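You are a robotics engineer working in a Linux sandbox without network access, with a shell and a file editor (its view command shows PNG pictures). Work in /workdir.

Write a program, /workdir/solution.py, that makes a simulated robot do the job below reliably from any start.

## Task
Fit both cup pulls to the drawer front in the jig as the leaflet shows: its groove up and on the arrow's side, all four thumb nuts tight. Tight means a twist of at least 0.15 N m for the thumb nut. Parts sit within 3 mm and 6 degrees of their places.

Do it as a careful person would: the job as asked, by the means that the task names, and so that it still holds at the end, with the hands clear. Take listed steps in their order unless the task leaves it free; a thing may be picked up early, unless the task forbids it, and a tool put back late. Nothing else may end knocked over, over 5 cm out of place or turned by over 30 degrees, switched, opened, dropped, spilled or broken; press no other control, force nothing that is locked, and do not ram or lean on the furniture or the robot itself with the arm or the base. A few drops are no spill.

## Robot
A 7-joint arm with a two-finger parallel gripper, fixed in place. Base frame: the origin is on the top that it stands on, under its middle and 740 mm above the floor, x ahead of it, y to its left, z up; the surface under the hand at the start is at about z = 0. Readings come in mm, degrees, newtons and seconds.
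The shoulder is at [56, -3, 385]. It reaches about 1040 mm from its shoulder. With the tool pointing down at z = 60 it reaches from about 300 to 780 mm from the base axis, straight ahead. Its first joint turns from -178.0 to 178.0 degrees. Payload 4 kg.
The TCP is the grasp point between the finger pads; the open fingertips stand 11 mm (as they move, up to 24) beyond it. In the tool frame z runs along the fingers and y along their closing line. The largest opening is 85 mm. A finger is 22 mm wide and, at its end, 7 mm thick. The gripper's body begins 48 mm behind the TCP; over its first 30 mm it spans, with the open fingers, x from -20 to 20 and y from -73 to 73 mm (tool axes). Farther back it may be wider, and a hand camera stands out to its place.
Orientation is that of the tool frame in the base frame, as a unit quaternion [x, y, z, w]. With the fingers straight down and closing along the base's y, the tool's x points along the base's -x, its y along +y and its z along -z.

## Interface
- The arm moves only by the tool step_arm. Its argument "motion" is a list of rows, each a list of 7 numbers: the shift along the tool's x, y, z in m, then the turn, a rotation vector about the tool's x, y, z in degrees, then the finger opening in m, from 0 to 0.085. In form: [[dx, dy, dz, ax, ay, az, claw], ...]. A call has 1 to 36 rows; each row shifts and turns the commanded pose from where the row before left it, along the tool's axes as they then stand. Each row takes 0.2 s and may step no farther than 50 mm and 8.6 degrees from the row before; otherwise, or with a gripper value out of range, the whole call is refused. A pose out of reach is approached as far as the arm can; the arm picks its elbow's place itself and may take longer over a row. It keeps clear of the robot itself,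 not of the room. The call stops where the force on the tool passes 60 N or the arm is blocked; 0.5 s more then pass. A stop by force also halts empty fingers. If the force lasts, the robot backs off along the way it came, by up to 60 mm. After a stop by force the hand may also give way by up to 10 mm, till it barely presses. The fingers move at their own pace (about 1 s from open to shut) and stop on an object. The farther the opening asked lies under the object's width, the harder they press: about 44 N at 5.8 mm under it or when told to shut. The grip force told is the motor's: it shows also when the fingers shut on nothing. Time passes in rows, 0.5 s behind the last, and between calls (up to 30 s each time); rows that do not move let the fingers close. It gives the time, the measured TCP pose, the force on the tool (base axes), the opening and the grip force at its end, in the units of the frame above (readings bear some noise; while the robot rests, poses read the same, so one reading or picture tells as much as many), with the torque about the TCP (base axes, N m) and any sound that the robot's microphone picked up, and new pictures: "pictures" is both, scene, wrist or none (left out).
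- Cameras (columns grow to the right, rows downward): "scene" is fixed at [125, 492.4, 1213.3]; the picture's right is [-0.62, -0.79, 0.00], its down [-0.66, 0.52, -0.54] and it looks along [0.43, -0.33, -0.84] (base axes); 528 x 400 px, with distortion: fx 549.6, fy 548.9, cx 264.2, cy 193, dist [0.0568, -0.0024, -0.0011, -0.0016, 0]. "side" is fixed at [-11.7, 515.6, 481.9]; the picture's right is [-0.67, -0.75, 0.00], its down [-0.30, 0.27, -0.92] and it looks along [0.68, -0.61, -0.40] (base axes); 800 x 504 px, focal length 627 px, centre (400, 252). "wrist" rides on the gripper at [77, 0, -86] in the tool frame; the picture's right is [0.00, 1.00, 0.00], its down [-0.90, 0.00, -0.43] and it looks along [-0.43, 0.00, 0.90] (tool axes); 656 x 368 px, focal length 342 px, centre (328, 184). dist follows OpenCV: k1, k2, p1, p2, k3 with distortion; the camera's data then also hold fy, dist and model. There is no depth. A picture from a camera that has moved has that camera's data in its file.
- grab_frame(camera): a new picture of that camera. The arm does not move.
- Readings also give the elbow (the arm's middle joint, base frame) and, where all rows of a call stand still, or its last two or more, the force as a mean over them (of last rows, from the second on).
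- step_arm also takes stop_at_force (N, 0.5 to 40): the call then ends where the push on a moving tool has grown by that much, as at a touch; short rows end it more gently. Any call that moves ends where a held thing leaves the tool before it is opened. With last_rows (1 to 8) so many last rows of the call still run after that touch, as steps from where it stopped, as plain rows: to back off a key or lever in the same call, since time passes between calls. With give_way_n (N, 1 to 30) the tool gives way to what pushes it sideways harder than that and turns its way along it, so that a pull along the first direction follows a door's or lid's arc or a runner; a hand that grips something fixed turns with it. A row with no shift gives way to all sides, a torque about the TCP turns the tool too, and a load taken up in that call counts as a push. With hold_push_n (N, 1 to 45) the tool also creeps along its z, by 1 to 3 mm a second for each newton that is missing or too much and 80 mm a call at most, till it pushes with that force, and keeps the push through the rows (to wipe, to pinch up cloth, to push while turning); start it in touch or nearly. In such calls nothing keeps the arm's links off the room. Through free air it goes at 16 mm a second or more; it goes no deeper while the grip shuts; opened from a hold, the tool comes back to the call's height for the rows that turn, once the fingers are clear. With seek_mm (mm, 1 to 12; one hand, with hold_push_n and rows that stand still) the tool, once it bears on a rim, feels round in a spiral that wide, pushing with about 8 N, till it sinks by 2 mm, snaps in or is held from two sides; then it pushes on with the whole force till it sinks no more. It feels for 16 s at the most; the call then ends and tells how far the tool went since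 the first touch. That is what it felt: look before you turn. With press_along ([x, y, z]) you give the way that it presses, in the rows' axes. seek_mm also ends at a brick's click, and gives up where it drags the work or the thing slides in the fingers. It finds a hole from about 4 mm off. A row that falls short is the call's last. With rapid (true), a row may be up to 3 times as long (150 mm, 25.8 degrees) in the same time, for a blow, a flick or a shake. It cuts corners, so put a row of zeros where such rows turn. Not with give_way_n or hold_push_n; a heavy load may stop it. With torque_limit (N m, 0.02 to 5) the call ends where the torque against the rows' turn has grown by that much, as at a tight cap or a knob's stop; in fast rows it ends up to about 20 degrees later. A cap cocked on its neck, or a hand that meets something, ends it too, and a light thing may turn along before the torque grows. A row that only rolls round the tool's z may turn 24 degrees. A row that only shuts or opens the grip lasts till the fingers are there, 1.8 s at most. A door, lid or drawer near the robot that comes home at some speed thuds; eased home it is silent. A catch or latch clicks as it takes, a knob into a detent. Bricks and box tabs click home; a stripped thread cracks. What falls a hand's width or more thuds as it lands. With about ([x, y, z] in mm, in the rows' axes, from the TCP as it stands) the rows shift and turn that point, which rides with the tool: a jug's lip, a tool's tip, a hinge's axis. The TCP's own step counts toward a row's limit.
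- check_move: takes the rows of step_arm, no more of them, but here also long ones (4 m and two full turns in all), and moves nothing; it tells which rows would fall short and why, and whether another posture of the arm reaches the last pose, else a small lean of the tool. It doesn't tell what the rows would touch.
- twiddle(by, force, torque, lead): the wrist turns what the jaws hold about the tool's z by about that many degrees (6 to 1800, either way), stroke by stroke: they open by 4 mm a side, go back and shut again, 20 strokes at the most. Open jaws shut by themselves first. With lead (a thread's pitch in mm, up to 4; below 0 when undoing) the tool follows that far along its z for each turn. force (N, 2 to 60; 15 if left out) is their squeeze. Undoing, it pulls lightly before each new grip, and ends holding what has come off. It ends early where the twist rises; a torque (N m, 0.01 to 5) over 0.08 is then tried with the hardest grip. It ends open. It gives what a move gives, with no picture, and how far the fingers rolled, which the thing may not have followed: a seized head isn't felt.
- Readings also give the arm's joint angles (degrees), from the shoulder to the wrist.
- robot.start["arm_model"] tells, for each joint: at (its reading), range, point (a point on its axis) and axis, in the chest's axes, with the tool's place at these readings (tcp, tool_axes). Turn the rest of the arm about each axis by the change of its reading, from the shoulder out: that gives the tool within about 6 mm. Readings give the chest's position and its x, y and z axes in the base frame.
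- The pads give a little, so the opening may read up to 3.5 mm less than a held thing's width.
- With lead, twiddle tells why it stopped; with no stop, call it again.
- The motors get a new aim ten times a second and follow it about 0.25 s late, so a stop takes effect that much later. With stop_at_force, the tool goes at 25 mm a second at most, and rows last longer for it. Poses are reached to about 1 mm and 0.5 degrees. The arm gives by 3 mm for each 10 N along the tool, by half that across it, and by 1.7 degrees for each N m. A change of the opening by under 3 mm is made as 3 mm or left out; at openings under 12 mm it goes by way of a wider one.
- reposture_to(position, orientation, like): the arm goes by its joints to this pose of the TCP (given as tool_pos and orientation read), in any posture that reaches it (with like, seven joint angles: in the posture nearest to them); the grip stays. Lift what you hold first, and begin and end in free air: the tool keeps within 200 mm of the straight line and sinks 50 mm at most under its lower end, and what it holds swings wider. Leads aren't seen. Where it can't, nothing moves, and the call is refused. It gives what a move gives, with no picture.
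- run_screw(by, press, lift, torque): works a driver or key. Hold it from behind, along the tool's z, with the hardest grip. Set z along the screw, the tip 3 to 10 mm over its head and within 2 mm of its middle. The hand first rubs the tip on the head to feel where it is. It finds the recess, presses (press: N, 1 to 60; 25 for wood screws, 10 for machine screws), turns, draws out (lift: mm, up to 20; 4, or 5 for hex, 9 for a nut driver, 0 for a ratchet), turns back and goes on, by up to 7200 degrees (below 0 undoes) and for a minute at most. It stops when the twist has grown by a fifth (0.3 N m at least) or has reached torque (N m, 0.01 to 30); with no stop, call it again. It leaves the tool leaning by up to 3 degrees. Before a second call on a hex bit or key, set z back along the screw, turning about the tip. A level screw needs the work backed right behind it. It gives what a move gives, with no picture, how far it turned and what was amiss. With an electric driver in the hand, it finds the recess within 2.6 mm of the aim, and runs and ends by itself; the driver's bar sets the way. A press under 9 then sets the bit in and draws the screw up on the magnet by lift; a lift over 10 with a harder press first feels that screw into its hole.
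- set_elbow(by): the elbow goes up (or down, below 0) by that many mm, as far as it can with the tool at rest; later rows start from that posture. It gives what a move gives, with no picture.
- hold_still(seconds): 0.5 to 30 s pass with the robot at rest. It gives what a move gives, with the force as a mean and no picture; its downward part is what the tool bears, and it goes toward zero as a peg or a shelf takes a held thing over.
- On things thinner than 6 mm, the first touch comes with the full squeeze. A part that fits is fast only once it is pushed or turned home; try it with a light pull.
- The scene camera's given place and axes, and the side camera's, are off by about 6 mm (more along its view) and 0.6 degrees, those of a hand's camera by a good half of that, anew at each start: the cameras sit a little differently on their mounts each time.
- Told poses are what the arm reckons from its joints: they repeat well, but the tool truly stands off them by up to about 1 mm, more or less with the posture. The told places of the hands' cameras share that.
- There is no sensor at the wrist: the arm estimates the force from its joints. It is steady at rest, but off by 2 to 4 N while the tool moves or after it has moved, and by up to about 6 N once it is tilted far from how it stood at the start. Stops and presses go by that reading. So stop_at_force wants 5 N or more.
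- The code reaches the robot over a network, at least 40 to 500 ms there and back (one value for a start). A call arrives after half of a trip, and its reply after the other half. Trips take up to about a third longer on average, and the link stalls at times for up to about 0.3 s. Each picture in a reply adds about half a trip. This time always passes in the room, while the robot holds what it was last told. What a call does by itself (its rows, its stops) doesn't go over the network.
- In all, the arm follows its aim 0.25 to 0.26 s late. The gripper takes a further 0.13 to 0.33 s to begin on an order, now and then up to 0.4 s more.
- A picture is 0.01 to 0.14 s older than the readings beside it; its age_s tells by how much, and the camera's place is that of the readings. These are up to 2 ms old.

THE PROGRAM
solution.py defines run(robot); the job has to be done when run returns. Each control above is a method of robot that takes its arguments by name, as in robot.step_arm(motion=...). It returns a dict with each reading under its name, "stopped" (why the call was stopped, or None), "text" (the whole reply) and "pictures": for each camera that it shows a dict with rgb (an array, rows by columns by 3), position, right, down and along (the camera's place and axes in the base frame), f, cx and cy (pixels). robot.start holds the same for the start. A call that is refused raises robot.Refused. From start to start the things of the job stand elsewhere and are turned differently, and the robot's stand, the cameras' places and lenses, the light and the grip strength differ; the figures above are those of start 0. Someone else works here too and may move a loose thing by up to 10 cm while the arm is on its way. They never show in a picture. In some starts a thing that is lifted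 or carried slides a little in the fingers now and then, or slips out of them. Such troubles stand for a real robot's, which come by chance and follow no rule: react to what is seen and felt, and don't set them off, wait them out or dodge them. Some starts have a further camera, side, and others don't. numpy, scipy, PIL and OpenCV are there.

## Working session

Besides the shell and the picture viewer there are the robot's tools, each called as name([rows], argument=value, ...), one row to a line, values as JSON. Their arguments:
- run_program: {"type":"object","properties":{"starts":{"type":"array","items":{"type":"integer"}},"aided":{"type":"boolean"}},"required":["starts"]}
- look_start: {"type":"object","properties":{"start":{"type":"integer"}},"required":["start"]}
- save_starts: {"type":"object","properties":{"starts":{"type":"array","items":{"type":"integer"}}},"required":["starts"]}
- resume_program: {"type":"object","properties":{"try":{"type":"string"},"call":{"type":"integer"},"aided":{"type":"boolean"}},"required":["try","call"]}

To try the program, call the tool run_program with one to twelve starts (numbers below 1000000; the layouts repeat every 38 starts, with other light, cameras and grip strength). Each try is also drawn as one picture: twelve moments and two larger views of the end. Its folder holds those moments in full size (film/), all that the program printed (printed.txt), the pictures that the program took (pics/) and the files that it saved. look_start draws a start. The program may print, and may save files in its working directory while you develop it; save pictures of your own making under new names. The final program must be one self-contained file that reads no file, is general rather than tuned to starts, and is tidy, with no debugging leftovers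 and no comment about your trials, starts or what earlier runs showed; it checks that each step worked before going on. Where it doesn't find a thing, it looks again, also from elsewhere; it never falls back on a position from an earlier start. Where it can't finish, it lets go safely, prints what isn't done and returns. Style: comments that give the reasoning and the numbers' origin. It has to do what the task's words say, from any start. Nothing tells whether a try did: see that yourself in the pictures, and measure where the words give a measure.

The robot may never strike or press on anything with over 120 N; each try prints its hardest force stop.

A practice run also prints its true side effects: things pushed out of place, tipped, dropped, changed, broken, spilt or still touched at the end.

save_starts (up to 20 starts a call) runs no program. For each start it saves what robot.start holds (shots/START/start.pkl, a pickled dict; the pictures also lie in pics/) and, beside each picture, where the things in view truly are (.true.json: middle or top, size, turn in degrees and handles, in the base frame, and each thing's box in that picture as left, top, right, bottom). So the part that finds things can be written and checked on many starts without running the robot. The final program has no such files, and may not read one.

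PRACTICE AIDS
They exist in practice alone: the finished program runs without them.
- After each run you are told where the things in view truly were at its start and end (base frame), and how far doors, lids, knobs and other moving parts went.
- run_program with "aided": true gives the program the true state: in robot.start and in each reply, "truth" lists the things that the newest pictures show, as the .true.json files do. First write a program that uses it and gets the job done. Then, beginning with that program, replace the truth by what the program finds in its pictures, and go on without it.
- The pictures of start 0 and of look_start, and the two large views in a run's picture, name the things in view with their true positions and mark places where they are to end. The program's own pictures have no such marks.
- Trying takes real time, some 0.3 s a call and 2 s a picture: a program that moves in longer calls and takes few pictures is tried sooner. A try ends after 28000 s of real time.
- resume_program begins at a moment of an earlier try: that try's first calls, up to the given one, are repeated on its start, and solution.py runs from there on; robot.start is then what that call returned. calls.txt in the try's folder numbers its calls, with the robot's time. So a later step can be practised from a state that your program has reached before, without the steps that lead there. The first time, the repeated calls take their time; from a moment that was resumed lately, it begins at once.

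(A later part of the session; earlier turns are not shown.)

View /workdir/v/a.png

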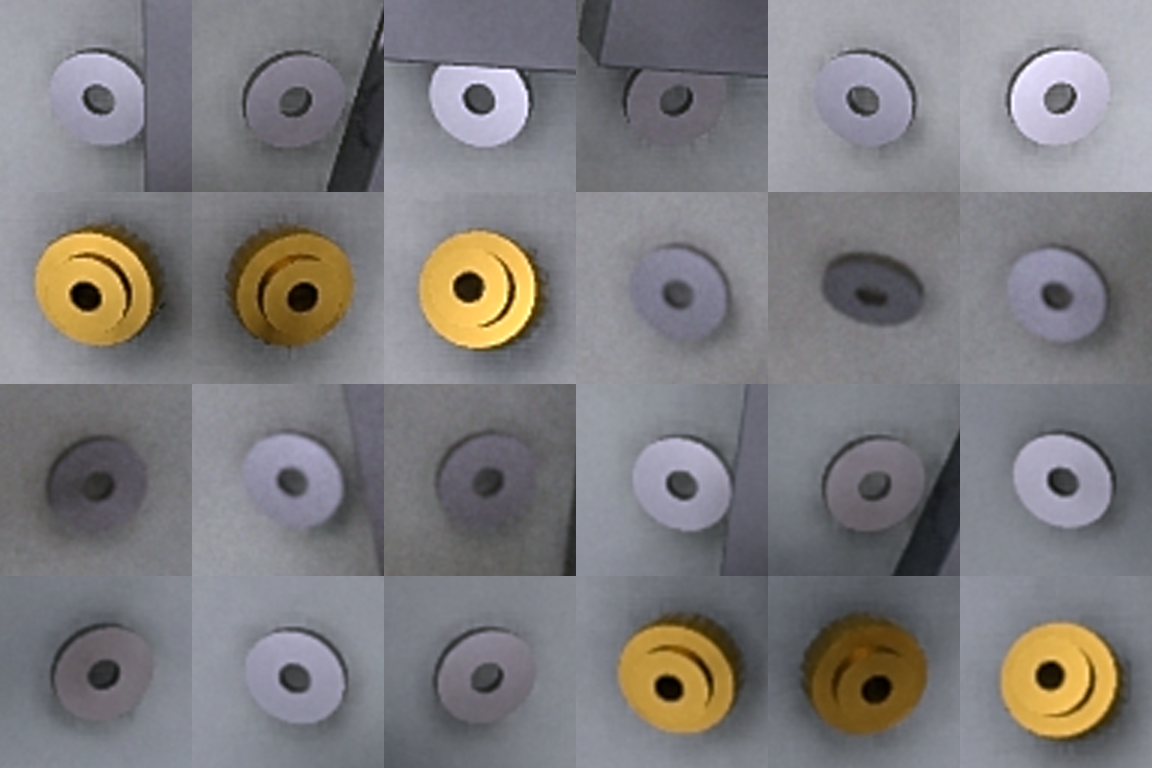

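```bash
cd /workdir/dev; ls -la; cat mk.sh; wc -l p*.py; cat p1_geom.py p2*.py
```

```text
total 332
drwxr-xr-x 3 agent agent  4096 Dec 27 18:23 .
drwxr-xr-x 9 agent agent  4096 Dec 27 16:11 ..
-rw-r--r-- 1 agent agent   350 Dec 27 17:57 a1.py
-rw-r--r-- 1 agent agent   729 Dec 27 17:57 a2.py
-rw-r--r-- 1 agent agent   634 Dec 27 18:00 a3.py
-rw-r--r-- 1 agent agent   871 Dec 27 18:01 a4.py
-rw-r--r-- 1 agent agent   280 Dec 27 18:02 a5.py
-rw-r--r-- 1 agent agent   618 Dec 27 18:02 a6.py
-rw-r--r-- 1 agent agent   743 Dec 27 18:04 a7.py
-rw-r--r-- 1 agent agent   781 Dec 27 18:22 a8.py
-rw-r--r-- 1 agent agent   541 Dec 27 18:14 b1.py
-rw-r--r-- 1 agent agent  1223 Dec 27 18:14 b2.py
-rw-r--r-- 1 agent agent  2080 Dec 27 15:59 base.py
-rw-r--r-- 1 agent agent  4010 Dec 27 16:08 cal.pkl
-rw-r--r-- 1 agent agent  1796 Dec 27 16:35 cal.py
-rw-r--r-- 1 agent agent   371 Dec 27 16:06 data.py
-rw-r--r-- 1 agent agent   798 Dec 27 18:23 dd.py
-rw-r--r-- 1 agent agent  1649 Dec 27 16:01 e1.py
-rw-r--r-- 1 agent agent  1504 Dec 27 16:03 e2.py
-rw-r--r-- 1 agent agent  1344 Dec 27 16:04 e3.py
-rw-r--r-- 1 agent agent   131 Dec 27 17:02 ed.py
-rw-r--r-- 1 agent agent   649 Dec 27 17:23 gv.py
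-rw-r--r-- 1 agent agent  1293 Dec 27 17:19 h1.py
-rw-r--r-- 1 agent agent   781 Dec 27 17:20 h2.py
-rw-r--r-- 1 agent agent   424 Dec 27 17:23 h3.py
-rw-r--r-- 1 agent agent   693 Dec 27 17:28 h4.py
-rw-r--r-- 1 agent agent   829 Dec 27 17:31 h5.py
-rw-r--r-- 1 agent agent   425 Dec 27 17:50 h6.py
-rw-r--r-- 1 agent agent   462 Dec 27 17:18 jl.py
-rw-r--r-- 1 agent agent  1234 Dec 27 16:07 lib.py
-rwxr-xr-x 1 agent agent   169 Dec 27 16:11 mk.sh
-rw-r--r-- 1 agent agent   625 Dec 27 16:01 mont.py
drwxr-xr-x 2 agent agent  4096 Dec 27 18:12 old
-rw-r--r-- 1 agent agent   902 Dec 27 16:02 ortho.py
-rw-r--r-- 1 agent agent  3009 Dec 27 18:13 p1_geom.py
-rw-r--r-- 1 agent agent 13954 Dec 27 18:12 p2_vision.py
-rw-r--r-- 1 agent agent  4562 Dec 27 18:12 p3_parts.py
-rw-r--r-- 1 agent agent  9278 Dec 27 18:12 p4_find.py
-rw-r--r-- 1 agent agent  5267 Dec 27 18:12 p5_arm.py
-rw-r--r-- 1 agent agent 16072 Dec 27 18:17 p6_kinds.py
-rw-r--r-- 1 agent agent 13526 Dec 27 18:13 p7_bench.py
-rw-r--r-- 1 agent agent 13224 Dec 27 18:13 p8_job.py
-rw-r--r-- 1 agent agent  4318 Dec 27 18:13 rp.py
-rw-r--r-- 1 agent agent  1466 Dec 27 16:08 t1.py
-rw-r--r-- 1 agent agent   427 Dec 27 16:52 t10.py
-rw-r--r-- 1 agent agent   431 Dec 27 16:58 t11.py
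-rw-r--r-- 1 agent agent  1035 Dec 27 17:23 t12.py
-rw-r--r-- 1 agent agent   644 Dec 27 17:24 t13.py
-rw-r--r-- 1 agent agent  1633 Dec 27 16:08 t2.py
-rw-r--r-- 1 agent agent  3150 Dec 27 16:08 t3.py
-rw-r--r-- 1 agent agent   882 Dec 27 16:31 t4.py
-rw-r--r-- 1 agent agent   315 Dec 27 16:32 t5.py
-rw-r--r-- 1 agent agent   746 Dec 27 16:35 t6.py
-rw-r--r-- 1 agent agent   787 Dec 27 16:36 t7.py
-rw-r--r-- 1 agent agent   985 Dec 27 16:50 t8.py
-rw-r--r-- 1 agent agent   853 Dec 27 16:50 t9.py
-rw-r--r-- 1 agent agent   290 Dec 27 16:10 v1.py
-rw-r--r-- 1 agent agent  2365 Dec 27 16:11 x1.py
-rw-r--r-- 1 agent agent  1870 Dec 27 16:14 x2.py
-rw-r--r-- 1 agent agent   351 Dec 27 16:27 x3.py
-rw-r--r-- 1 agent agent   720 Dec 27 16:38 x4.py
-rw-r--r-- 1 agent agent  1158 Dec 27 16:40 x5.py
-rw-r--r-- 1 agent agent  1446 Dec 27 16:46 x6.py
-rw-r--r-- 1 agent agent  2100 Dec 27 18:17 x7.py
-rw-r--r-- 1 agent agent   540 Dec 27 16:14 xh.py
-rw-r--r-- 1 agent agent   881 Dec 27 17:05 xl.py
#!/bin/bash
# usage: mk.sh experiment.py  -> solution.py = parts + experiment
cd /workdir/dev; cat p[0-9]*_*.py $@ > ../solution.py; python -m py_compile ../solution.py
  110 p1_geom.py
  288 p2_vision.py
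  101 p3_parts.py
  205 p4_find.py
  125 p5_arm.py
  322 p6_kinds.py
  267 p7_bench.py
  283 p8_job.py
 1701 total
import contextlib
import functools
import itertools
import math
import re
from collections import Counter, namedtuple

import cv2
import numpy as np
from scipy.spatial.transform import Rotation


# ------------------------------------------------------------------ poses (mm, degrees)

def frame(at=(0, 0, 0), turn=(0, 0, 0)):
    """A 4 x 4 pose from a position and a rotation vector."""
    pose = np.eye(4)
    pose[:3, :3] = Rotation.from_rotvec(np.asarray(turn, float), degrees=True).as_matrix()
    pose[:3, 3] = at
    return pose


def shift(x=0.0, y=0.0, z=0.0):
    return frame((x, y, z))


def turn(x=0.0, y=0.0, z=0.0):
    return frame(turn=(x, y, z))


def inverse(pose):
    out = np.eye(4)
    out[:3, :3] = pose[:3, :3].T
    out[:3, 3] = -pose[:3, :3].T @ pose[:3, 3]
    return out


def carry(pose, points):
    return np.asarray(points, float) @ pose[:3, :3].T + pose[:3, 3]


def rotvec(pose):
    return Rotation.from_matrix(pose[:3, :3]).as_rotvec(degrees=True)


def yaw_of(pose):
    return math.degrees(math.atan2(pose[1, 0], pose[0, 0]))


def tilt_of(pose):
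    """How far the pose's z stands off the vertical."""
    return math.degrees(math.acos(np.clip(pose[2, 2], -1, 1)))


def wrap(angle, period=360.0):
    return (angle + period / 2) % period - period / 2


def flat(x, y, z, yaw=0.0):
    return frame((x, y, z), (0, 0, yaw))


def raised(pose, by):
    return shift(z=by) @ pose


def between(first, second, share):
    """The pose that share of the way from one pose to another."""
    pose = first @ frame(turn=share * rotvec(inverse(first) @ second))
    pose[:3, 3] = first[:3, 3] + share * (second[:3, 3] - first[:3, 3])
    return pose


def apart(first, second):
    """Distance and angle between two poses."""
    step = inverse(first) @ second
    return np.linalg.norm(step[:3, 3]), np.linalg.norm(rotvec(step))


def beside_by(first, second):
    """The level distance between two poses."""
    return np.linalg.norm(first[:2, 3] - second[:2, 3])


def resting(pose, points, floor):
    """The pose at the height at which a body stands on a floor."""
    return raised(pose, floor - carry(pose, points)[:, 2].min())


def box(x, y, z):
    return np.array([(a, b, c) for a in x for b in y for c in z], float)


def filled(points, step):
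    """A lattice through the box round some points."""
    return box(*(np.linspace(low, high, 1 + math.ceil((high - low) / step))
                 for low, high in zip(points.min(0), points.max(0))))


def hand(x, y, z, yaw=0.0, lean=0.0):
    """A tool pose with the fingers down.  At yaw 0 they close along y and the camera is on
    the far side, which is the middle of the last joint's range.  A lean points them outward."""
    return flat(x, y, z, yaw) @ turn(y=-lean) @ turn(x=180)


def tip_length(opening):
    """How far the fingertips stand beyond the TCP: they swing on links of 57 mm, from 11 mm
    when open to 24 mm when nearly shut."""
    return math.sqrt(57.0 ** 2 - (opening / 2 - 5.5) ** 2) - 32.8


# ------------------------------------------------------------------ the hand camera

# The camera's nominal mount (robot data); its axes are the picture's right, down and along.
NOMINAL_MOUNT = shift(77, 0, -86) @ turn(y=-25.5) @ turn(z=90)

# Colour weights that are high on a thing and low beside it; ANY takes an edge of any colours.
LIGHT = (0.7, 0.3, 0.0)
DARK = (-0.7, -0.3, 0.0)
STEEL = (-1.0, 0.0, 1.0)
COPPER = (1.0, -1.5, 0.0)
ANY = (0.0, 0.0, 0.0)


def tool_pose(reply):
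    """The tool's pose; a picture's axes are told more finely than the quaternion."""
    pose = np.eye(4)
    picture = (reply.get("pictures") or {}).get("wrist")
    if picture:
        axes = np.array([picture["right"], picture["down"], picture["along"]], float).T
        pose[:3, :3] = Rotation.from_matrix(axes @ NOMINAL_MOUNT[:3, :3].T).as_matrix()
    else:
        pose[:3, :3] = Rotation.from_quat(reply["orientation"]).as_matrix()
    pose[:3, 3] = reply["tool_pos"]
    return pose


def finger_boxes(opening):
    """Pad, finger and knuckle of either side as boxes in the tool frame."""
    tip, half = tip_length(opening), opening / 2
    for side in (-1, 1):
        yield box((-11, 11), (side * half, side * (half + 8)), (tip - 38, tip))
        yield box((-8, 8), (side * (half + 6), side * (half + 15)), (tip - 45, tip - 12))
        yield box((-19, 19), (side * (half - 1), side * (half + 45)), (tip - 62, tip - 43))


def hues(colours):
    """Redness and yellowness, which don't change with the brightness.  With the mat made grey
    they are 0.3 and 0.4 on wood, 0.7 and 0.7 on copper, 0.25 and 0.75 on brass, 0 on steel."""
    logs = np.log(colours + 5.0)
    return logs[..., 0] - logs[..., 1], logs[..., 1] - logs[..., 2]


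class View:
    """A picture of the hand camera with the pose that it was taken from."""

    def __init__(self, reply, mount=NOMINAL_MOUNT, balance=(1, 1, 1), margin=4):
        picture = reply["pictures"]["wrist"]
        self.rgb = picture["rgb"][..., :3].astype(np.float32) * np.float32(balance)
        self.full = 255 * balance[0]
        self.smooth = cv2.GaussianBlur(self.rgb, (0, 0), 0.7)
        self.linear = cv2.GaussianBlur((self.rgb / 255) ** 2.2, (0, 0), 0.7)
        self.focal = picture["f"]
        self.centre = np.array([picture["cx"], picture["cy"]]) - 0.5
        self.tool = tool_pose(reply)
        self.opening = reply["grip_width"]
        self.mount = mount
        self.camera = self.tool @ mount
        self.free = np.ones(self.rgb.shape[:2], np.uint8)
        for corners in finger_boxes(self.opening):
            self.hide(carry(self.tool, corners), margin)

    def glaring(self, colours):
        """Where the red has run over, so that the hue tells nothing."""
        return colours[..., 0] > 0.95 * self.full

    def eye(self, pose):
        """The camera's place in a thing's frame."""
        return (inverse(pose) @ self.camera)[:3, 3]

    def pixels(self, in_camera):
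        return in_camera[..., :2] / np.maximum(in_camera[..., 2:], 1.0) * self.focal + self.centre

    def project(self, points):
        return self.pixels(carry(inverse(self.camera), points))

    def shows(self, pose):
        """Whether a thing there would lie well within the picture."""
        return bool(self.usable(self.project(pose[:3, 3]), 50))

    def in_line(self, first, second):
        return np.linalg.norm(self.project(first[:3, 3]) - self.project(second[:3, 3])) < 8

    def tells_apart(self, first, second, points):
        """Whether a body looks different at two poses, by more than a fit's own error."""
        here, there = (self.project(carry(pose, points)) for pose in (first, second))
        seen = self.usable(here) | self.usable(there)
        return seen.any() and np.linalg.norm(here - there, axis=1)[seen].mean() > 2

    def on_plane(self, pixel, z):
        """Where the ray through a pixel meets the level plane at height z."""
        ray = self.camera[:3, :3] @ np.append((np.asarray(pixel) - self.centre) / self.focal, 1)
        return self.camera[:3, 3] + ray * (z - self.camera[2, 3]) / ray[2]

    def along_sight(self, pose, rise):
        """A pose that much higher which lies at the same place in the picture."""
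        sight = self.camera[:3, 3] - pose[:3, 3]
        return shift(*sight * rise / sight[2]) @ pose

    def outline(self, points):
        return cv2.convexHull(np.round(np.clip(self.project(points), -4e3, 4e3)).astype(np.int32))

    def hide(self, points, margin=3):
        """Takes what lies behind this convex body out of use."""
        hull = self.outline(points)
        cv2.fillConvexPoly(self.free, hull, 0)
        cv2.polylines(self.free, [hull], True, 0, 2 * margin)

    def usable(self, pixels, border=2):
        rows, columns = self.free.shape
        u, v = np.round(pixels[..., 0]).astype(int), np.round(pixels[..., 1]).astype(int)
        inside = (u >= border) & (u < columns - border) & (v >= border) & (v < rows - border)
        return inside & (self.free[np.clip(v, 0, rows - 1), np.clip(u, 0, columns - 1)] > 0)

    def sample(self, pixels, image=None):
        grid = np.ascontiguousarray(pixels, np.float32).reshape(-1, pixels.shape[-2], 2)
        values = cv2.remap(self.smooth if image is None else image, grid, None,
                           cv2.INTER_LINEAR, borderMode=cv2.BORDER_REPLICATE)
        return values.reshape(pixels.shape[:-1] + values.shape[2:])

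    def plan(self, middle, half, z, scale):
        """The level plane at height z as seen from above (columns along x, rows along y):
        colours, where they are valid, and the place of the first pixel."""
        half = np.broadcast_to(half, 2)
        xs, ys = (m + np.arange(-h, h, 1 / scale) for m, h in zip(middle, half))
        points = np.stack([*np.meshgrid(xs, ys), np.full((len(ys), len(xs)), z)], -1)
        pixels = self.project(points)
        return self.sample(pixels), self.usable(pixels), np.array([xs[0], ys[0]])


# ------------------------------------------------------------------ fitting edge models
# An edge model is an array with a row for each sample: point, direction and colour weights.
# Seen from the camera, the thing lies to the left of the direction.

# How many pixels far an edge is sought, round by round, after a good or a rough guess.
NEAR = (6, 4, 2.5, 1.5)
FAR = (12, 9, 6, 4, 2.5, 1.5)


def line(a, b, tone, step=2.0, trim=1.0):
    a, b = np.asarray(a, float), np.asarray(b, float)
    length = np.linalg.norm(b - a)
    along = np.linspace(trim, length - trim, max(2, round(length / step)))[:, None]
    direction = (b - a) / length
    return np.hstack([a + along * direction, np.tile([*direction, *tone], (len(along), 1))])


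def polygon(corners, z, tone, step=2.0, skip=()):
    """The sides of a level face whose corners run counterclockwise."""
    count = len(corners)
    return np.vstack([line((*corners[i], z), (*corners[(i + 1) % count], z), tone, step)
                      for i in range(count) if i not in skip])


def circle(x, y, z, radius, tone, count=24, start=0.0, span=360.0):
    angle = np.radians(start + (np.arange(count) + 0.5) * span / count)
    cos, sin, one = np.cos(angle), np.sin(angle), np.ones(count)
    return np.column_stack([x + radius * cos, y + radius * sin, z * one, -sin, cos, 0 * one,
                            np.outer(one, tone)])


def silhouette(body, eye, tone, step=2.0):
    """The outline of a convex body (a cloud of points) as seen from the eye."""
    corners = body[cv2.convexHull(as_seen(body, body, eye), returnPoints=False)[:, 0]]
    sides = np.roll(corners, -1, 0) - corners
    lengths = np.linalg.norm(sides, axis=1)
    ends = np.cumsum(lengths)
    count = round(ends[-1] / step)
    along = (np.arange(count) + 0.5) * ends[-1] / count
    side = np.searchsorted(ends, along)
    direction = sides[side] / lengths[side, None]
    points = corners[side] + direction * (along - ends[side] + lengths[side])[:, None]
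    return np.hstack([points, direction, np.tile(tone, (count, 1))])


def as_seen(points, body, eye):
    """Points in the plane through the body that faces the eye."""
    back = eye - body.mean(0)
    distance = np.linalg.norm(back)
    axes = Rotation.align_vectors([back], [(0, 0, 1)])[0].as_matrix()
    local = (points - eye) @ axes
    return np.float32(local[:, :2] * distance / np.maximum(-local[:, 2:], 1.0))


def beside(edges, body, eye, margin=1.0):
    """The edges that the eye doesn't see in line with a convex body."""
    hull = cv2.convexHull(as_seen(body, body, eye))[:, 0]
    sides = np.roll(hull, -1, 0) - hull
    outward = sides[:, ::-1] * (1, -1) / np.linalg.norm(sides, axis=1, keepdims=True)
    outside = as_seen(edges[:, :3], body, eye) @ outward.T - (hull * outward).sum(1)
    return edges[outside.max(1) > margin]


def turned_body(x, y, *rings):
    """A body that is round about an upright axis, from its radius at some heights."""
    return np.vstack([circle(x, y, z, radius, ANY, 36)[:, :3] for radius, z in rings])


def moved(pose, edges):
    return np.hstack([carry(pose, edges[:, :3]), edges[:, 3:6] @ pose[:3, :3].T, edges[:, 6:]])


def find_edges(view, to_camera, edges, reach):
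    """Looks across each model edge, up to reach pixels far, for the picture's edge.  Gives
    the samples in sight, the pixels found, their normals and the contrast there."""
    seen = moved(to_camera, edges)
    at = view.pixels(seen[:, :3])
    along = view.pixels(seen[:, :3] + 0.1 * seen[:, 3:6]) - at
    along /= np.linalg.norm(along, axis=1, keepdims=True) + 1e-9
    inward = np.column_stack([along[:, 1], -along[:, 0]])
    keep = (seen[:, 2] > 20) & view.usable(at + 2 * inward) & view.usable(at - 2 * inward)
    edges, at, along, inward = edges[keep], at[keep], along[keep], inward[keep]
    if not len(edges):
        return edges, at, inward, np.zeros(0)
    steps = np.arange(-reach - 2.5, reach + 2.51, 0.5)
    across = at[:, None] + steps[None, :, None] * inward[:, None]
    profile = sum(view.sample(across + k * along[:, None]) for k in (-1, 0, 1)) / 3
    rise = profile[:, 4:] - profile[:, :-4]
    tone = edges[:, 6:]
    slope = np.where(tone.any(1)[:, None], np.einsum("nsc,nc->ns", rise, tone),
                     np.linalg.norm(rise, axis=2) / 1.7)
    # Contrast is taken against the brightness nearby, so that it holds in the hand's shadow.
    slope /= profile.mean((1, 2))[:, None] + 15
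    steps = steps[2:-2]
    peak = (slope[:, 3:-3] >= slope[:, 2:-4]) & (slope[:, 3:-3] >= slope[:, 4:-2])
    contrast = np.where(peak, np.clip(slope[:, 3:-3], 0, None), 0)
    best = np.argmax(contrast * np.exp(-0.5 * (steps[3:-3] / reach) ** 2), 1)
    rows = np.arange(len(edges))
    # The lens blurs light, not picture values: the edge's middle is found in linear light.
    light = sum(view.sample(across + k * along[:, None], view.linear) for k in (-1, 0, 1))
    window = (light[:, 4:] - light[:, :-4])[rows[:, None], best[:, None] + np.arange(7)]
    window = np.einsum("nsc,nc->ns", window, window[:, 3])
    top = np.argmax(window[:, 1:-1], 1) + 1
    before, middle, after = (window[rows, top + k] for k in (-1, 0, 1))
    fine = np.clip((after - before) / np.maximum(2 * middle - before - after, 1e-12), -1, 1)
    offset = steps[best + top] + 0.25 * fine
    return edges, at + offset[:, None] * inward, inward, contrast[rows, best]


def fit(groups, spread, reaches, faint=0.05):
    """Robust least squares of edge models on pictures.  A group is a view, a model (an array,
    or a function of the camera's place in the model's frame) and a function that gives the
    model's pose in the camera's frame from the unknowns.  These start at zero and are
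    expected within spread.  Gives the unknowns and, for each group, how many samples are in
    sight and how many of them lie within a pixel of an edge."""
    spread = np.asarray(spread, float)
    unknown = np.zeros(len(spread))
    for reach in reaches:
        found = []
        for view, model, place in groups:
            pose = place(unknown)
            edges = model(inverse(pose)[:3, 3]) if callable(model) else model
            found.append(find_edges(view, pose, edges, reach))

        def misses(values):
            return [((view.pixels(carry(place(values), edges[:, :3])) - at) * normal).sum(1)
                    for (view, _, place), (edges, at, normal, _) in zip(groups, found)]

        trust = np.clip(np.concatenate([f[3] for f in found]) / faint - 0.5, 0, 2) / 2
        miss = np.concatenate(misses(unknown))
        slopes = np.column_stack([(np.concatenate(misses(unknown + 1e-3 * step)) - miss) / 1e-3
                                  for step in np.diag(spread)])
        change = np.zeros(len(spread))
        for width in (reach, reach / 2, reach / 3, reach / 3, reach / 3):
            weight = trust / (1 + ((miss + slopes @ change) / width) ** 2) ** 2
            weighted = slopes.T * weight
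            change = -np.linalg.solve(weighted @ slopes + np.eye(len(spread)),
                                      weighted @ miss + unknown / spread)
        unknown = unknown + change * spread
    support = [(len(miss), int(np.sum((np.abs(miss) < 1.0) & (f[3] > faint))))
               for miss, f in zip(misses(unknown), found)]
    return unknown, support


def fit_pose(views, model, guess, spread, reaches=NEAR, axes=None):
    """Fits a thing's pose; spread is the room along and about its own axes, or the given ones.
    Gives the pose, the share of the samples in sight that agree, and how many do."""
    axes = guess if axes is None else axes
    last = inverse(axes) @ guess

    def placer(first):
        return lambda values: first @ frame(values[:3], values[3:]) @ last

    values, support = fit([(view, model, placer(inverse(view.camera) @ axes)) for view in views],
                          np.maximum(spread, 1e-4), reaches)
    in_sight, agree = np.sum(support, 0)
    return placer(axes)(values), agree / max(in_sight, 1), agree
```

```bash
cd /workdir/dev; cat p3*.py p4*.py
```

```text
# ------------------------------------------------------------------ the kit's shapes
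# Sizes were measured in calibrated pictures.  The jig's frame lies on the table under its
# middle, with x along it and y towards the arrow.

MAT_Z = 9.0
JIG_BASE_Z = 25.0
RAIL_Z = 17.0                  # the rails under the washers
REST_Z = 38.0                  # a pull's plate on its rest
POCKET_Z = 54.0                # ... and in the jig, flush with the blocks
POCKETS = (75.0, -75.0)
STUD_X, STUD_Y, STUD_LENGTH, STUD_RADIUS = 32.0, -6.0, 32.0, 2.5
STUDS = (107.0, 43.0, -43.0, -107.0)
FRONT_WIDTH, FRONT_THICK, HOLE_Y = 58.0, 16.0, -6.0
FRONT_Z = POCKET_Z + FRONT_THICK
STUD_Z = POCKET_Z + STUD_LENGTH
WASHER_WIDTH, WASHER_THICK = 18.0, 3.0
NUT_WIDTH, NUT_THICK = 22.0, 13.0
PITCH = 0.8                    # M5


# The jig has two cradles, each a pair of blocks with a pocket; a pull's rest is a third and a
# fourth.  A cradle's frame lies between the tops of its blocks.
BLOCK_TOP = polygon([(-62, 28), (-62, -28), (-44, -28), (-44, -21.5), (-44, 21.5), (-44, 28)],
                    0, LIGHT, skip=(3,))
CRADLE_EDGES = np.vstack([BLOCK_TOP, moved(turn(z=180), BLOCK_TOP)])
CRADLE = [box((side * 44, side * 62), (-28, 28), (0,)) for side in (-1, 1)]
JIG_EDGES = np.vstack([moved(shift(x, 0, POCKET_Z), CRADLE_EDGES) for x in POCKETS])
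JIG_BASE = box((-160, 160), (-40, 40), (JIG_BASE_Z,))
MAT = box((-360, 360), (-140, 180), (MAT_Z,))

# A pull's frame lies in the middle of its plate's stud side; its cup opens towards +y.
PLATE = np.array([(side * x, y, z) for side in (-1, 1) for z in (-3, 0)
                  for x, y in ((53, 21), (53, -16.5), (48.5, -21))], float)
CUP = np.array([(42 * math.cos(a) * math.cos(b), 20 - 38 * math.sin(b),
                 -3 - 22 * math.sin(a) * math.cos(b))
                for a in np.linspace(0, math.pi, 19) for b in np.linspace(0, 1.5, 6)])


def stud_body(x, y, foot, tip):
    return turned_body(x, y, (STUD_RADIUS, foot), (STUD_RADIUS, tip - 1), (1.7, tip))


PULL_STUDS = [stud_body(x, STUD_Y, 0, STUD_LENGTH) for x in (-STUD_X, STUD_X)]
PULL = np.vstack([PLATE, CUP, *PULL_STUDS])


def pull_edges(eye):
    copper = np.vstack([beside(silhouette(PLATE, eye, COPPER), CUP, eye),
                        beside(silhouette(CUP, eye, COPPER), PLATE, eye)])
    studs = np.vstack([silhouette(stud, eye, STEEL, 1.5) for stud in PULL_STUDS])
    if eye[2] < 0:
        studs = beside(beside(studs, PLATE, eye), CUP, eye)
    for stud in PULL_STUDS:
        copper = beside(copper, stud, eye)
    return np.vstack([copper, studs])


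# The front's frame lies in the middle of its grooved face; the groove is on the +y side.
FRONT = box((-150, 150), (-FRONT_WIDTH / 2, FRONT_WIDTH / 2), (-FRONT_THICK, 0))


def front_edges(eye):
    """The groove and holes, and those edges of the face that hide the side behind them."""
    half = FRONT_WIDTH / 2
    shown = [i for i, out in enumerate((-eye[1] - half, eye[0] - 150, eye[1] - half, -eye[0] - 150))
             if out > -2]
    edges = [polygon([(-150, 18), (150, 18), (150, 23), (-150, 23)], 0, DARK, 4, skip=(1, 3)),
             *(circle(x, HOLE_Y, 0, 3.1, DARK, 20) for x in STUDS)]
    if len(shown) < 4:
        edges.append(polygon([(-150, -half), (150, -half), (150, half), (-150, half)], 0, LIGHT,
                             3, skip=shown))
    return np.vstack(edges)


# A washer's or nut's frame lies in the middle of its top.
WASHER = turned_body(0, 0, (WASHER_WIDTH / 2, -WASHER_THICK), (WASHER_WIDTH / 2, 0))
STUD_OVER_WASHER = stud_body(0, 0, 0, STUD_Z - FRONT_Z - WASHER_THICK)
NUT_HEAD = turned_body(0, 0, (10.2, -9), (10.85, -8.3), (10.85, -0.7), (10.2, 0))
NUT_COLLAR = turned_body(0, 0, (6.0, -NUT_THICK), (6.0, -9))


def washer_edges(eye):
    return np.vstack([silhouette(WASHER, eye, ANY, 1.5), circle(0, 0, 0, 3.0, ANY, 12)])


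def nut_edges(eye):
    """The outline of head and collar, and the bore in the face that is turned to the eye."""
    edges = [beside(silhouette(body, eye, ANY, 1.5), other, eye, 0.3)
             for body, other in itertools.permutations((NUT_HEAD, NUT_COLLAR))]
    for face in (np.eye(4), shift(z=-NUT_THICK) @ turn(x=180)):
        if carry(inverse(face), eye)[2] > 0.3 * np.linalg.norm(eye):
            edges.append(moved(face, circle(0, 0, 0, 2.7, DARK, 20)))
    return np.vstack(edges)


def stud_edges(eye):
    """A stud's free end, in a frame at its tip; its foot is lost in the dark of its hole."""
    edges = silhouette(stud_body(0, 0, -12, 0), eye, STEEL, 0.8)
    return edges[edges[:, 2] > -11]


# ------------------------------------------------------------------ finding things in a picture

def best_matches(layers, origin, scale, pattern, yaws):
    """Turns and slides a pattern (a function of x and y that gives a value for each layer)
    over a plan; gives score, x, y and yaw for each yaw, the best first."""
    reach = np.arange(-170, 170.1, 1 / scale)
    x, y = np.meshgrid(reach, reach)
    pad = len(reach) // 2
    layers = [np.pad(np.float32(layer), pad) for layer in layers]
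    found = []
    for yaw in yaws:
        cos, sin = math.cos(math.radians(yaw)), math.sin(math.radians(yaw))
        stencils = pattern(cos * x + sin * y, cos * y - sin * x)
        score = sum(cv2.matchTemplate(layer, np.float32(stencil), cv2.TM_CCORR)
                    for layer, stencil in zip(layers, stencils))
        _, top, _, at = cv2.minMaxLoc(score)
        found.append((top, *(origin + np.array(at) / scale), yaw))
    return sorted(found, reverse=True)


def contrast_of(inside, outside):
    """A stencil that gives the mean inside less the mean outside."""
    return inside / inside.sum() - outside / outside.sum()


def plan_in_sight(view, z, scale):
    """The plan of all that a picture shows of a level, to 450 mm from the camera."""
    rows, columns = view.free.shape
    corners = np.array([view.on_plane((u, v), z)[:2] for u in (0, columns) for v in (0, rows)])
    corners = np.clip(corners, view.camera[:2, 3] - 450, view.camera[:2, 3] + 450)
    low, high = corners.min(0), corners.max(0)
    return view.plan((low + high) / 2, (high - low) / 2, z, scale)


def find_jig(view):
    """The jig, up to a half turn: four wooden blocks in a row on a grey base."""
    def pattern(x, y):
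        blocks = (np.abs(np.abs(np.abs(x) - 75) - 53) < 9) & (np.abs(y) < 28)
        return [contrast_of(blocks, (np.abs(x) < 160) & (np.abs(y) < 42) & ~blocks)]

    colours, valid, origin = plan_in_sight(view, POCKET_Z, 0.4)
    warmth = np.where(valid, np.clip(sum(hues(colours)), 0, 0.9), 0.3)
    fits = [fit_pose([view], JIG_EDGES, flat(x, y, 0, yaw), (5, 5, 8, 0, 0, 3), FAR[1:])
            for _, x, y, yaw in best_matches([warmth], origin, 0.4, pattern, range(-90, 90, 3))[:3]]
    pose, share, count = max(fits, key=lambda found: found[2])
    return pose if share > 0.6 and count > 0.5 * len(JIG_EDGES) else None


def find_rests(view, z):
    """The cradles whose tops are at this height."""
    def pattern(x, y):
        blocks = (np.abs(np.abs(x) - 53) < 9) & (np.abs(y) < 28)
        return [contrast_of(blocks, (np.abs(np.abs(x) - 60) < 16) & (np.abs(y) < 42) & ~blocks)]

    colours, valid, origin = plan_in_sight(view, z, 0.5)
    # The table is wood too, so only patches under 34 mm wide count.
    wood = cv2.morphologyEx(np.uint8(is_wood(colours) & valid), cv2.MORPH_TOPHAT,
                            np.ones((17, 17), np.uint8))
    rests = []
    for _ in range(5):
        _, x, y, yaw = best_matches([wood], origin, 0.5, pattern, range(-90, 90, 6))[0]
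        pose, share, count = fit_pose([view], CRADLE_EDGES, flat(x, y, z, yaw), (4, 4, 0, 0, 0, 3),
                                      FAR)
        if share > 0.5 and count > 0.4 * len(CRADLE_EDGES):
            rests.append(pose)
        for block in CRADLE:
            corners = (carry(pose, block)[:, :2] - origin) * 0.5
            cv2.fillConvexPoly(wood, cv2.convexHull(np.int32(corners)), 0)
    return rests


def arrow_side(views, jig):
    """1 or -1: on which side of the jig's middle the yellow arrow lies; 0 if it isn't seen."""
    def yellow(side):
        spot = carry(jig, box((-3, 0, 3), side * np.array((20, 23, 26)), (JIG_BASE_Z,)))
        return max(is_brass(colours_at(view, spot)).sum() for view in views) / len(spot)

    return int(yellow(1) > 0.6) - int(yellow(-1) > 0.6)


def colours_at(view, points):
    pixels = view.project(points)
    return view.sample(pixels[None])[0][view.usable(pixels)]


def is_wood(colours):
    red, yellow = hues(colours)
    return (red > 0.15) & (red < 0.45) & (yellow > 0.2)


def is_brass(colours):
    red, yellow = hues(colours)
    return (yellow - red > 0.27) & (yellow > 0.35)


def is_copper(colours):
    return hues(colours)[0] > 0.47


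def is_steel(colours):
    red, yellow = hues(colours)
    return (np.abs(red) < 0.17) & (yellow < 0.15)


def find_front(view, levels):
    """The front, groove up: a wooden strip with a dark line and four dark holes."""
    def pattern(x, y):
        face = (np.abs(x) < 150) & (np.abs(y) < 29)
        groove = face & (np.abs(y - 20.5) < 3)
        holes = np.hypot(np.abs(np.abs(x) - 75) - STUD_X, y - HOLE_Y) < 4
        around = (np.abs(x) < 165) & (np.abs(y) < 40) & ~face
        return [contrast_of(groove, face) + 0.6 * contrast_of(holes, face),
                0.3 * contrast_of(face, around)]

    fits = []
    for z in levels:
        colours, valid, origin = plan_in_sight(view, z, 0.5)
        light = np.log(colours[..., 0] + 10)
        closed = cv2.morphologyEx(light, cv2.MORPH_CLOSE, np.ones((7, 7), np.uint8))
        wood = cv2.medianBlur(np.uint8(sum(hues(colours)) > 0.35), 7) * valid
        layers = [np.minimum(closed - light, 0.7) * wood, wood]
        for _, x, y, yaw in best_matches(layers, origin, 0.5, pattern, range(-180, 180, 2))[:2]:
            fits.append(fit_pose([view], front_edges, flat(x, y, z, yaw), (5, 3, 6, 1, 1, 2)))
    pose, share, count = max(fits, key=lambda found: found[2])
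    return [pose] if share > 0.6 and count > 150 else []


def colour_map(view, colour):
    """1 on a colour, -1 off it, and 0 where glare, shadow or a finger leaves it open."""
    votes = np.where(colour(view.smooth), 1.0, -1.0)
    votes[(votes < 0) & view.glaring(view.smooth)] = 0.3
    votes[(votes < 0) & (view.smooth[..., 0] < 25)] = 0
    return np.float32(votes * view.free)


def cover(view, votes, bodies, pose, slide=0):
    """How many pixels of its colour, less those of other colours, a part at this pose would
    cover, and by how many pixels it was slid for that."""
    hulls = [view.outline(carry(pose, body)) for body in bodies]
    left, top, width, height = cv2.boundingRect(np.vstack(hulls))
    stencil = np.zeros((height, width), np.float32)
    for hull in hulls:
        cv2.fillConvexPoly(stencil, hull - (left, top), 1.0)
    window = cv2.warpAffine(votes, np.float32([[1, 0, slide - left], [0, 1, slide - top]]),
                            (width + 2 * slide, height + 2 * slide))
    _, score, _, at = cv2.minMaxLoc(cv2.matchTemplate(window, stencil, cv2.TM_CCORR))
    return score, np.array(at) - slide


def find_by_colour(view, kind, stances, spread):
    """The parts of a kind that has a colour of its own.  Its outline in each stance is slid over
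    each patch of that colour, and the best are fitted to the edges, which tell them apart."""
    votes, parts = colour_map(view, kind.colour), []
    left = votes > 0.5
    length = np.ptp(kind.points[:, 0]) * view.focal / (view.camera[2, 3] - stances[0][2, 3])
    for _ in range(7):
        _, deepest, _, seed = cv2.minMaxLoc(cv2.distanceTransform(np.uint8(left), cv2.DIST_L2, 5))
        if deepest < 2 + 0.045 * length:
            break
        guesses = []
        for pose in map(np.copy, stances):
            pose[:3, 3] = view.on_plane(seed, pose[2, 3])
            score, slid = cover(view, votes, kind.bodies[:2], pose, round(0.4 * length) + 4)
            pose[:3, 3] = view.on_plane(seed + slid, pose[2, 3])
            guesses.append((score, pose))
        guesses.sort(key=lambda guess: -guess[0])
        pose = kind.fit([view], [pose for _, pose in guesses[:14]], spread, FAR[1:], sure=0.55)
        taken = np.zeros(left.shape, np.uint8)
        cv2.circle(taken, seed, round(0.25 * length) + 3, 1, -1)
        if pose is not None:
            parts.append(pose)
            cv2.fillConvexPoly(taken, view.outline(carry(pose, np.vstack(kind.bodies[:2]))), 1)
            votes[taken > 0] = -1
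        left &= taken == 0
    return parts


def peaks(score, origin, scale, least, spacing):
    score = score.copy()
    while True:
        _, top, _, at = cv2.minMaxLoc(score)
        if top < least:
            return
        yield origin + np.array(at) / scale
        cv2.circle(score, at, round(spacing * scale), 0.0, -1)


def washer_spots(view, z):
    """Where edges of any colours run round a washer's rim and hole at this height."""
    scale = 1.5
    colours, valid, origin = plan_in_sight(view, z, scale)
    logs = cv2.GaussianBlur(np.log(colours + 10), (0, 0), 1.0)
    along_x, along_y = (cv2.Sobel(logs, -1, dx, 1 - dx) * valid[..., None] for dx in (1, 0))
    score = np.zeros(valid.shape, np.float32)
    for angle in np.arange(8) * math.pi / 8:
        cos, sin = math.cos(angle), math.sin(angle)
        across = np.linalg.norm(cos * along_x + sin * along_y, axis=2)
        along = np.linalg.norm(cos * along_y - sin * along_x, axis=2)
        edge = np.float32(np.clip((across - along) / (across + 0.1), 0, 1))
        for radius, weight in ((9, 0.7), (-9, 0.7), (3, 0.3), (-3, 0.3)):
            move = np.float32([[1, 0, radius * scale * cos], [0, 1, radius * scale * sin]])
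            score += weight / 16 * cv2.warpAffine(edge, move, edge.shape[::-1])
    return peaks(score, origin, scale, 0.25, 12)
```

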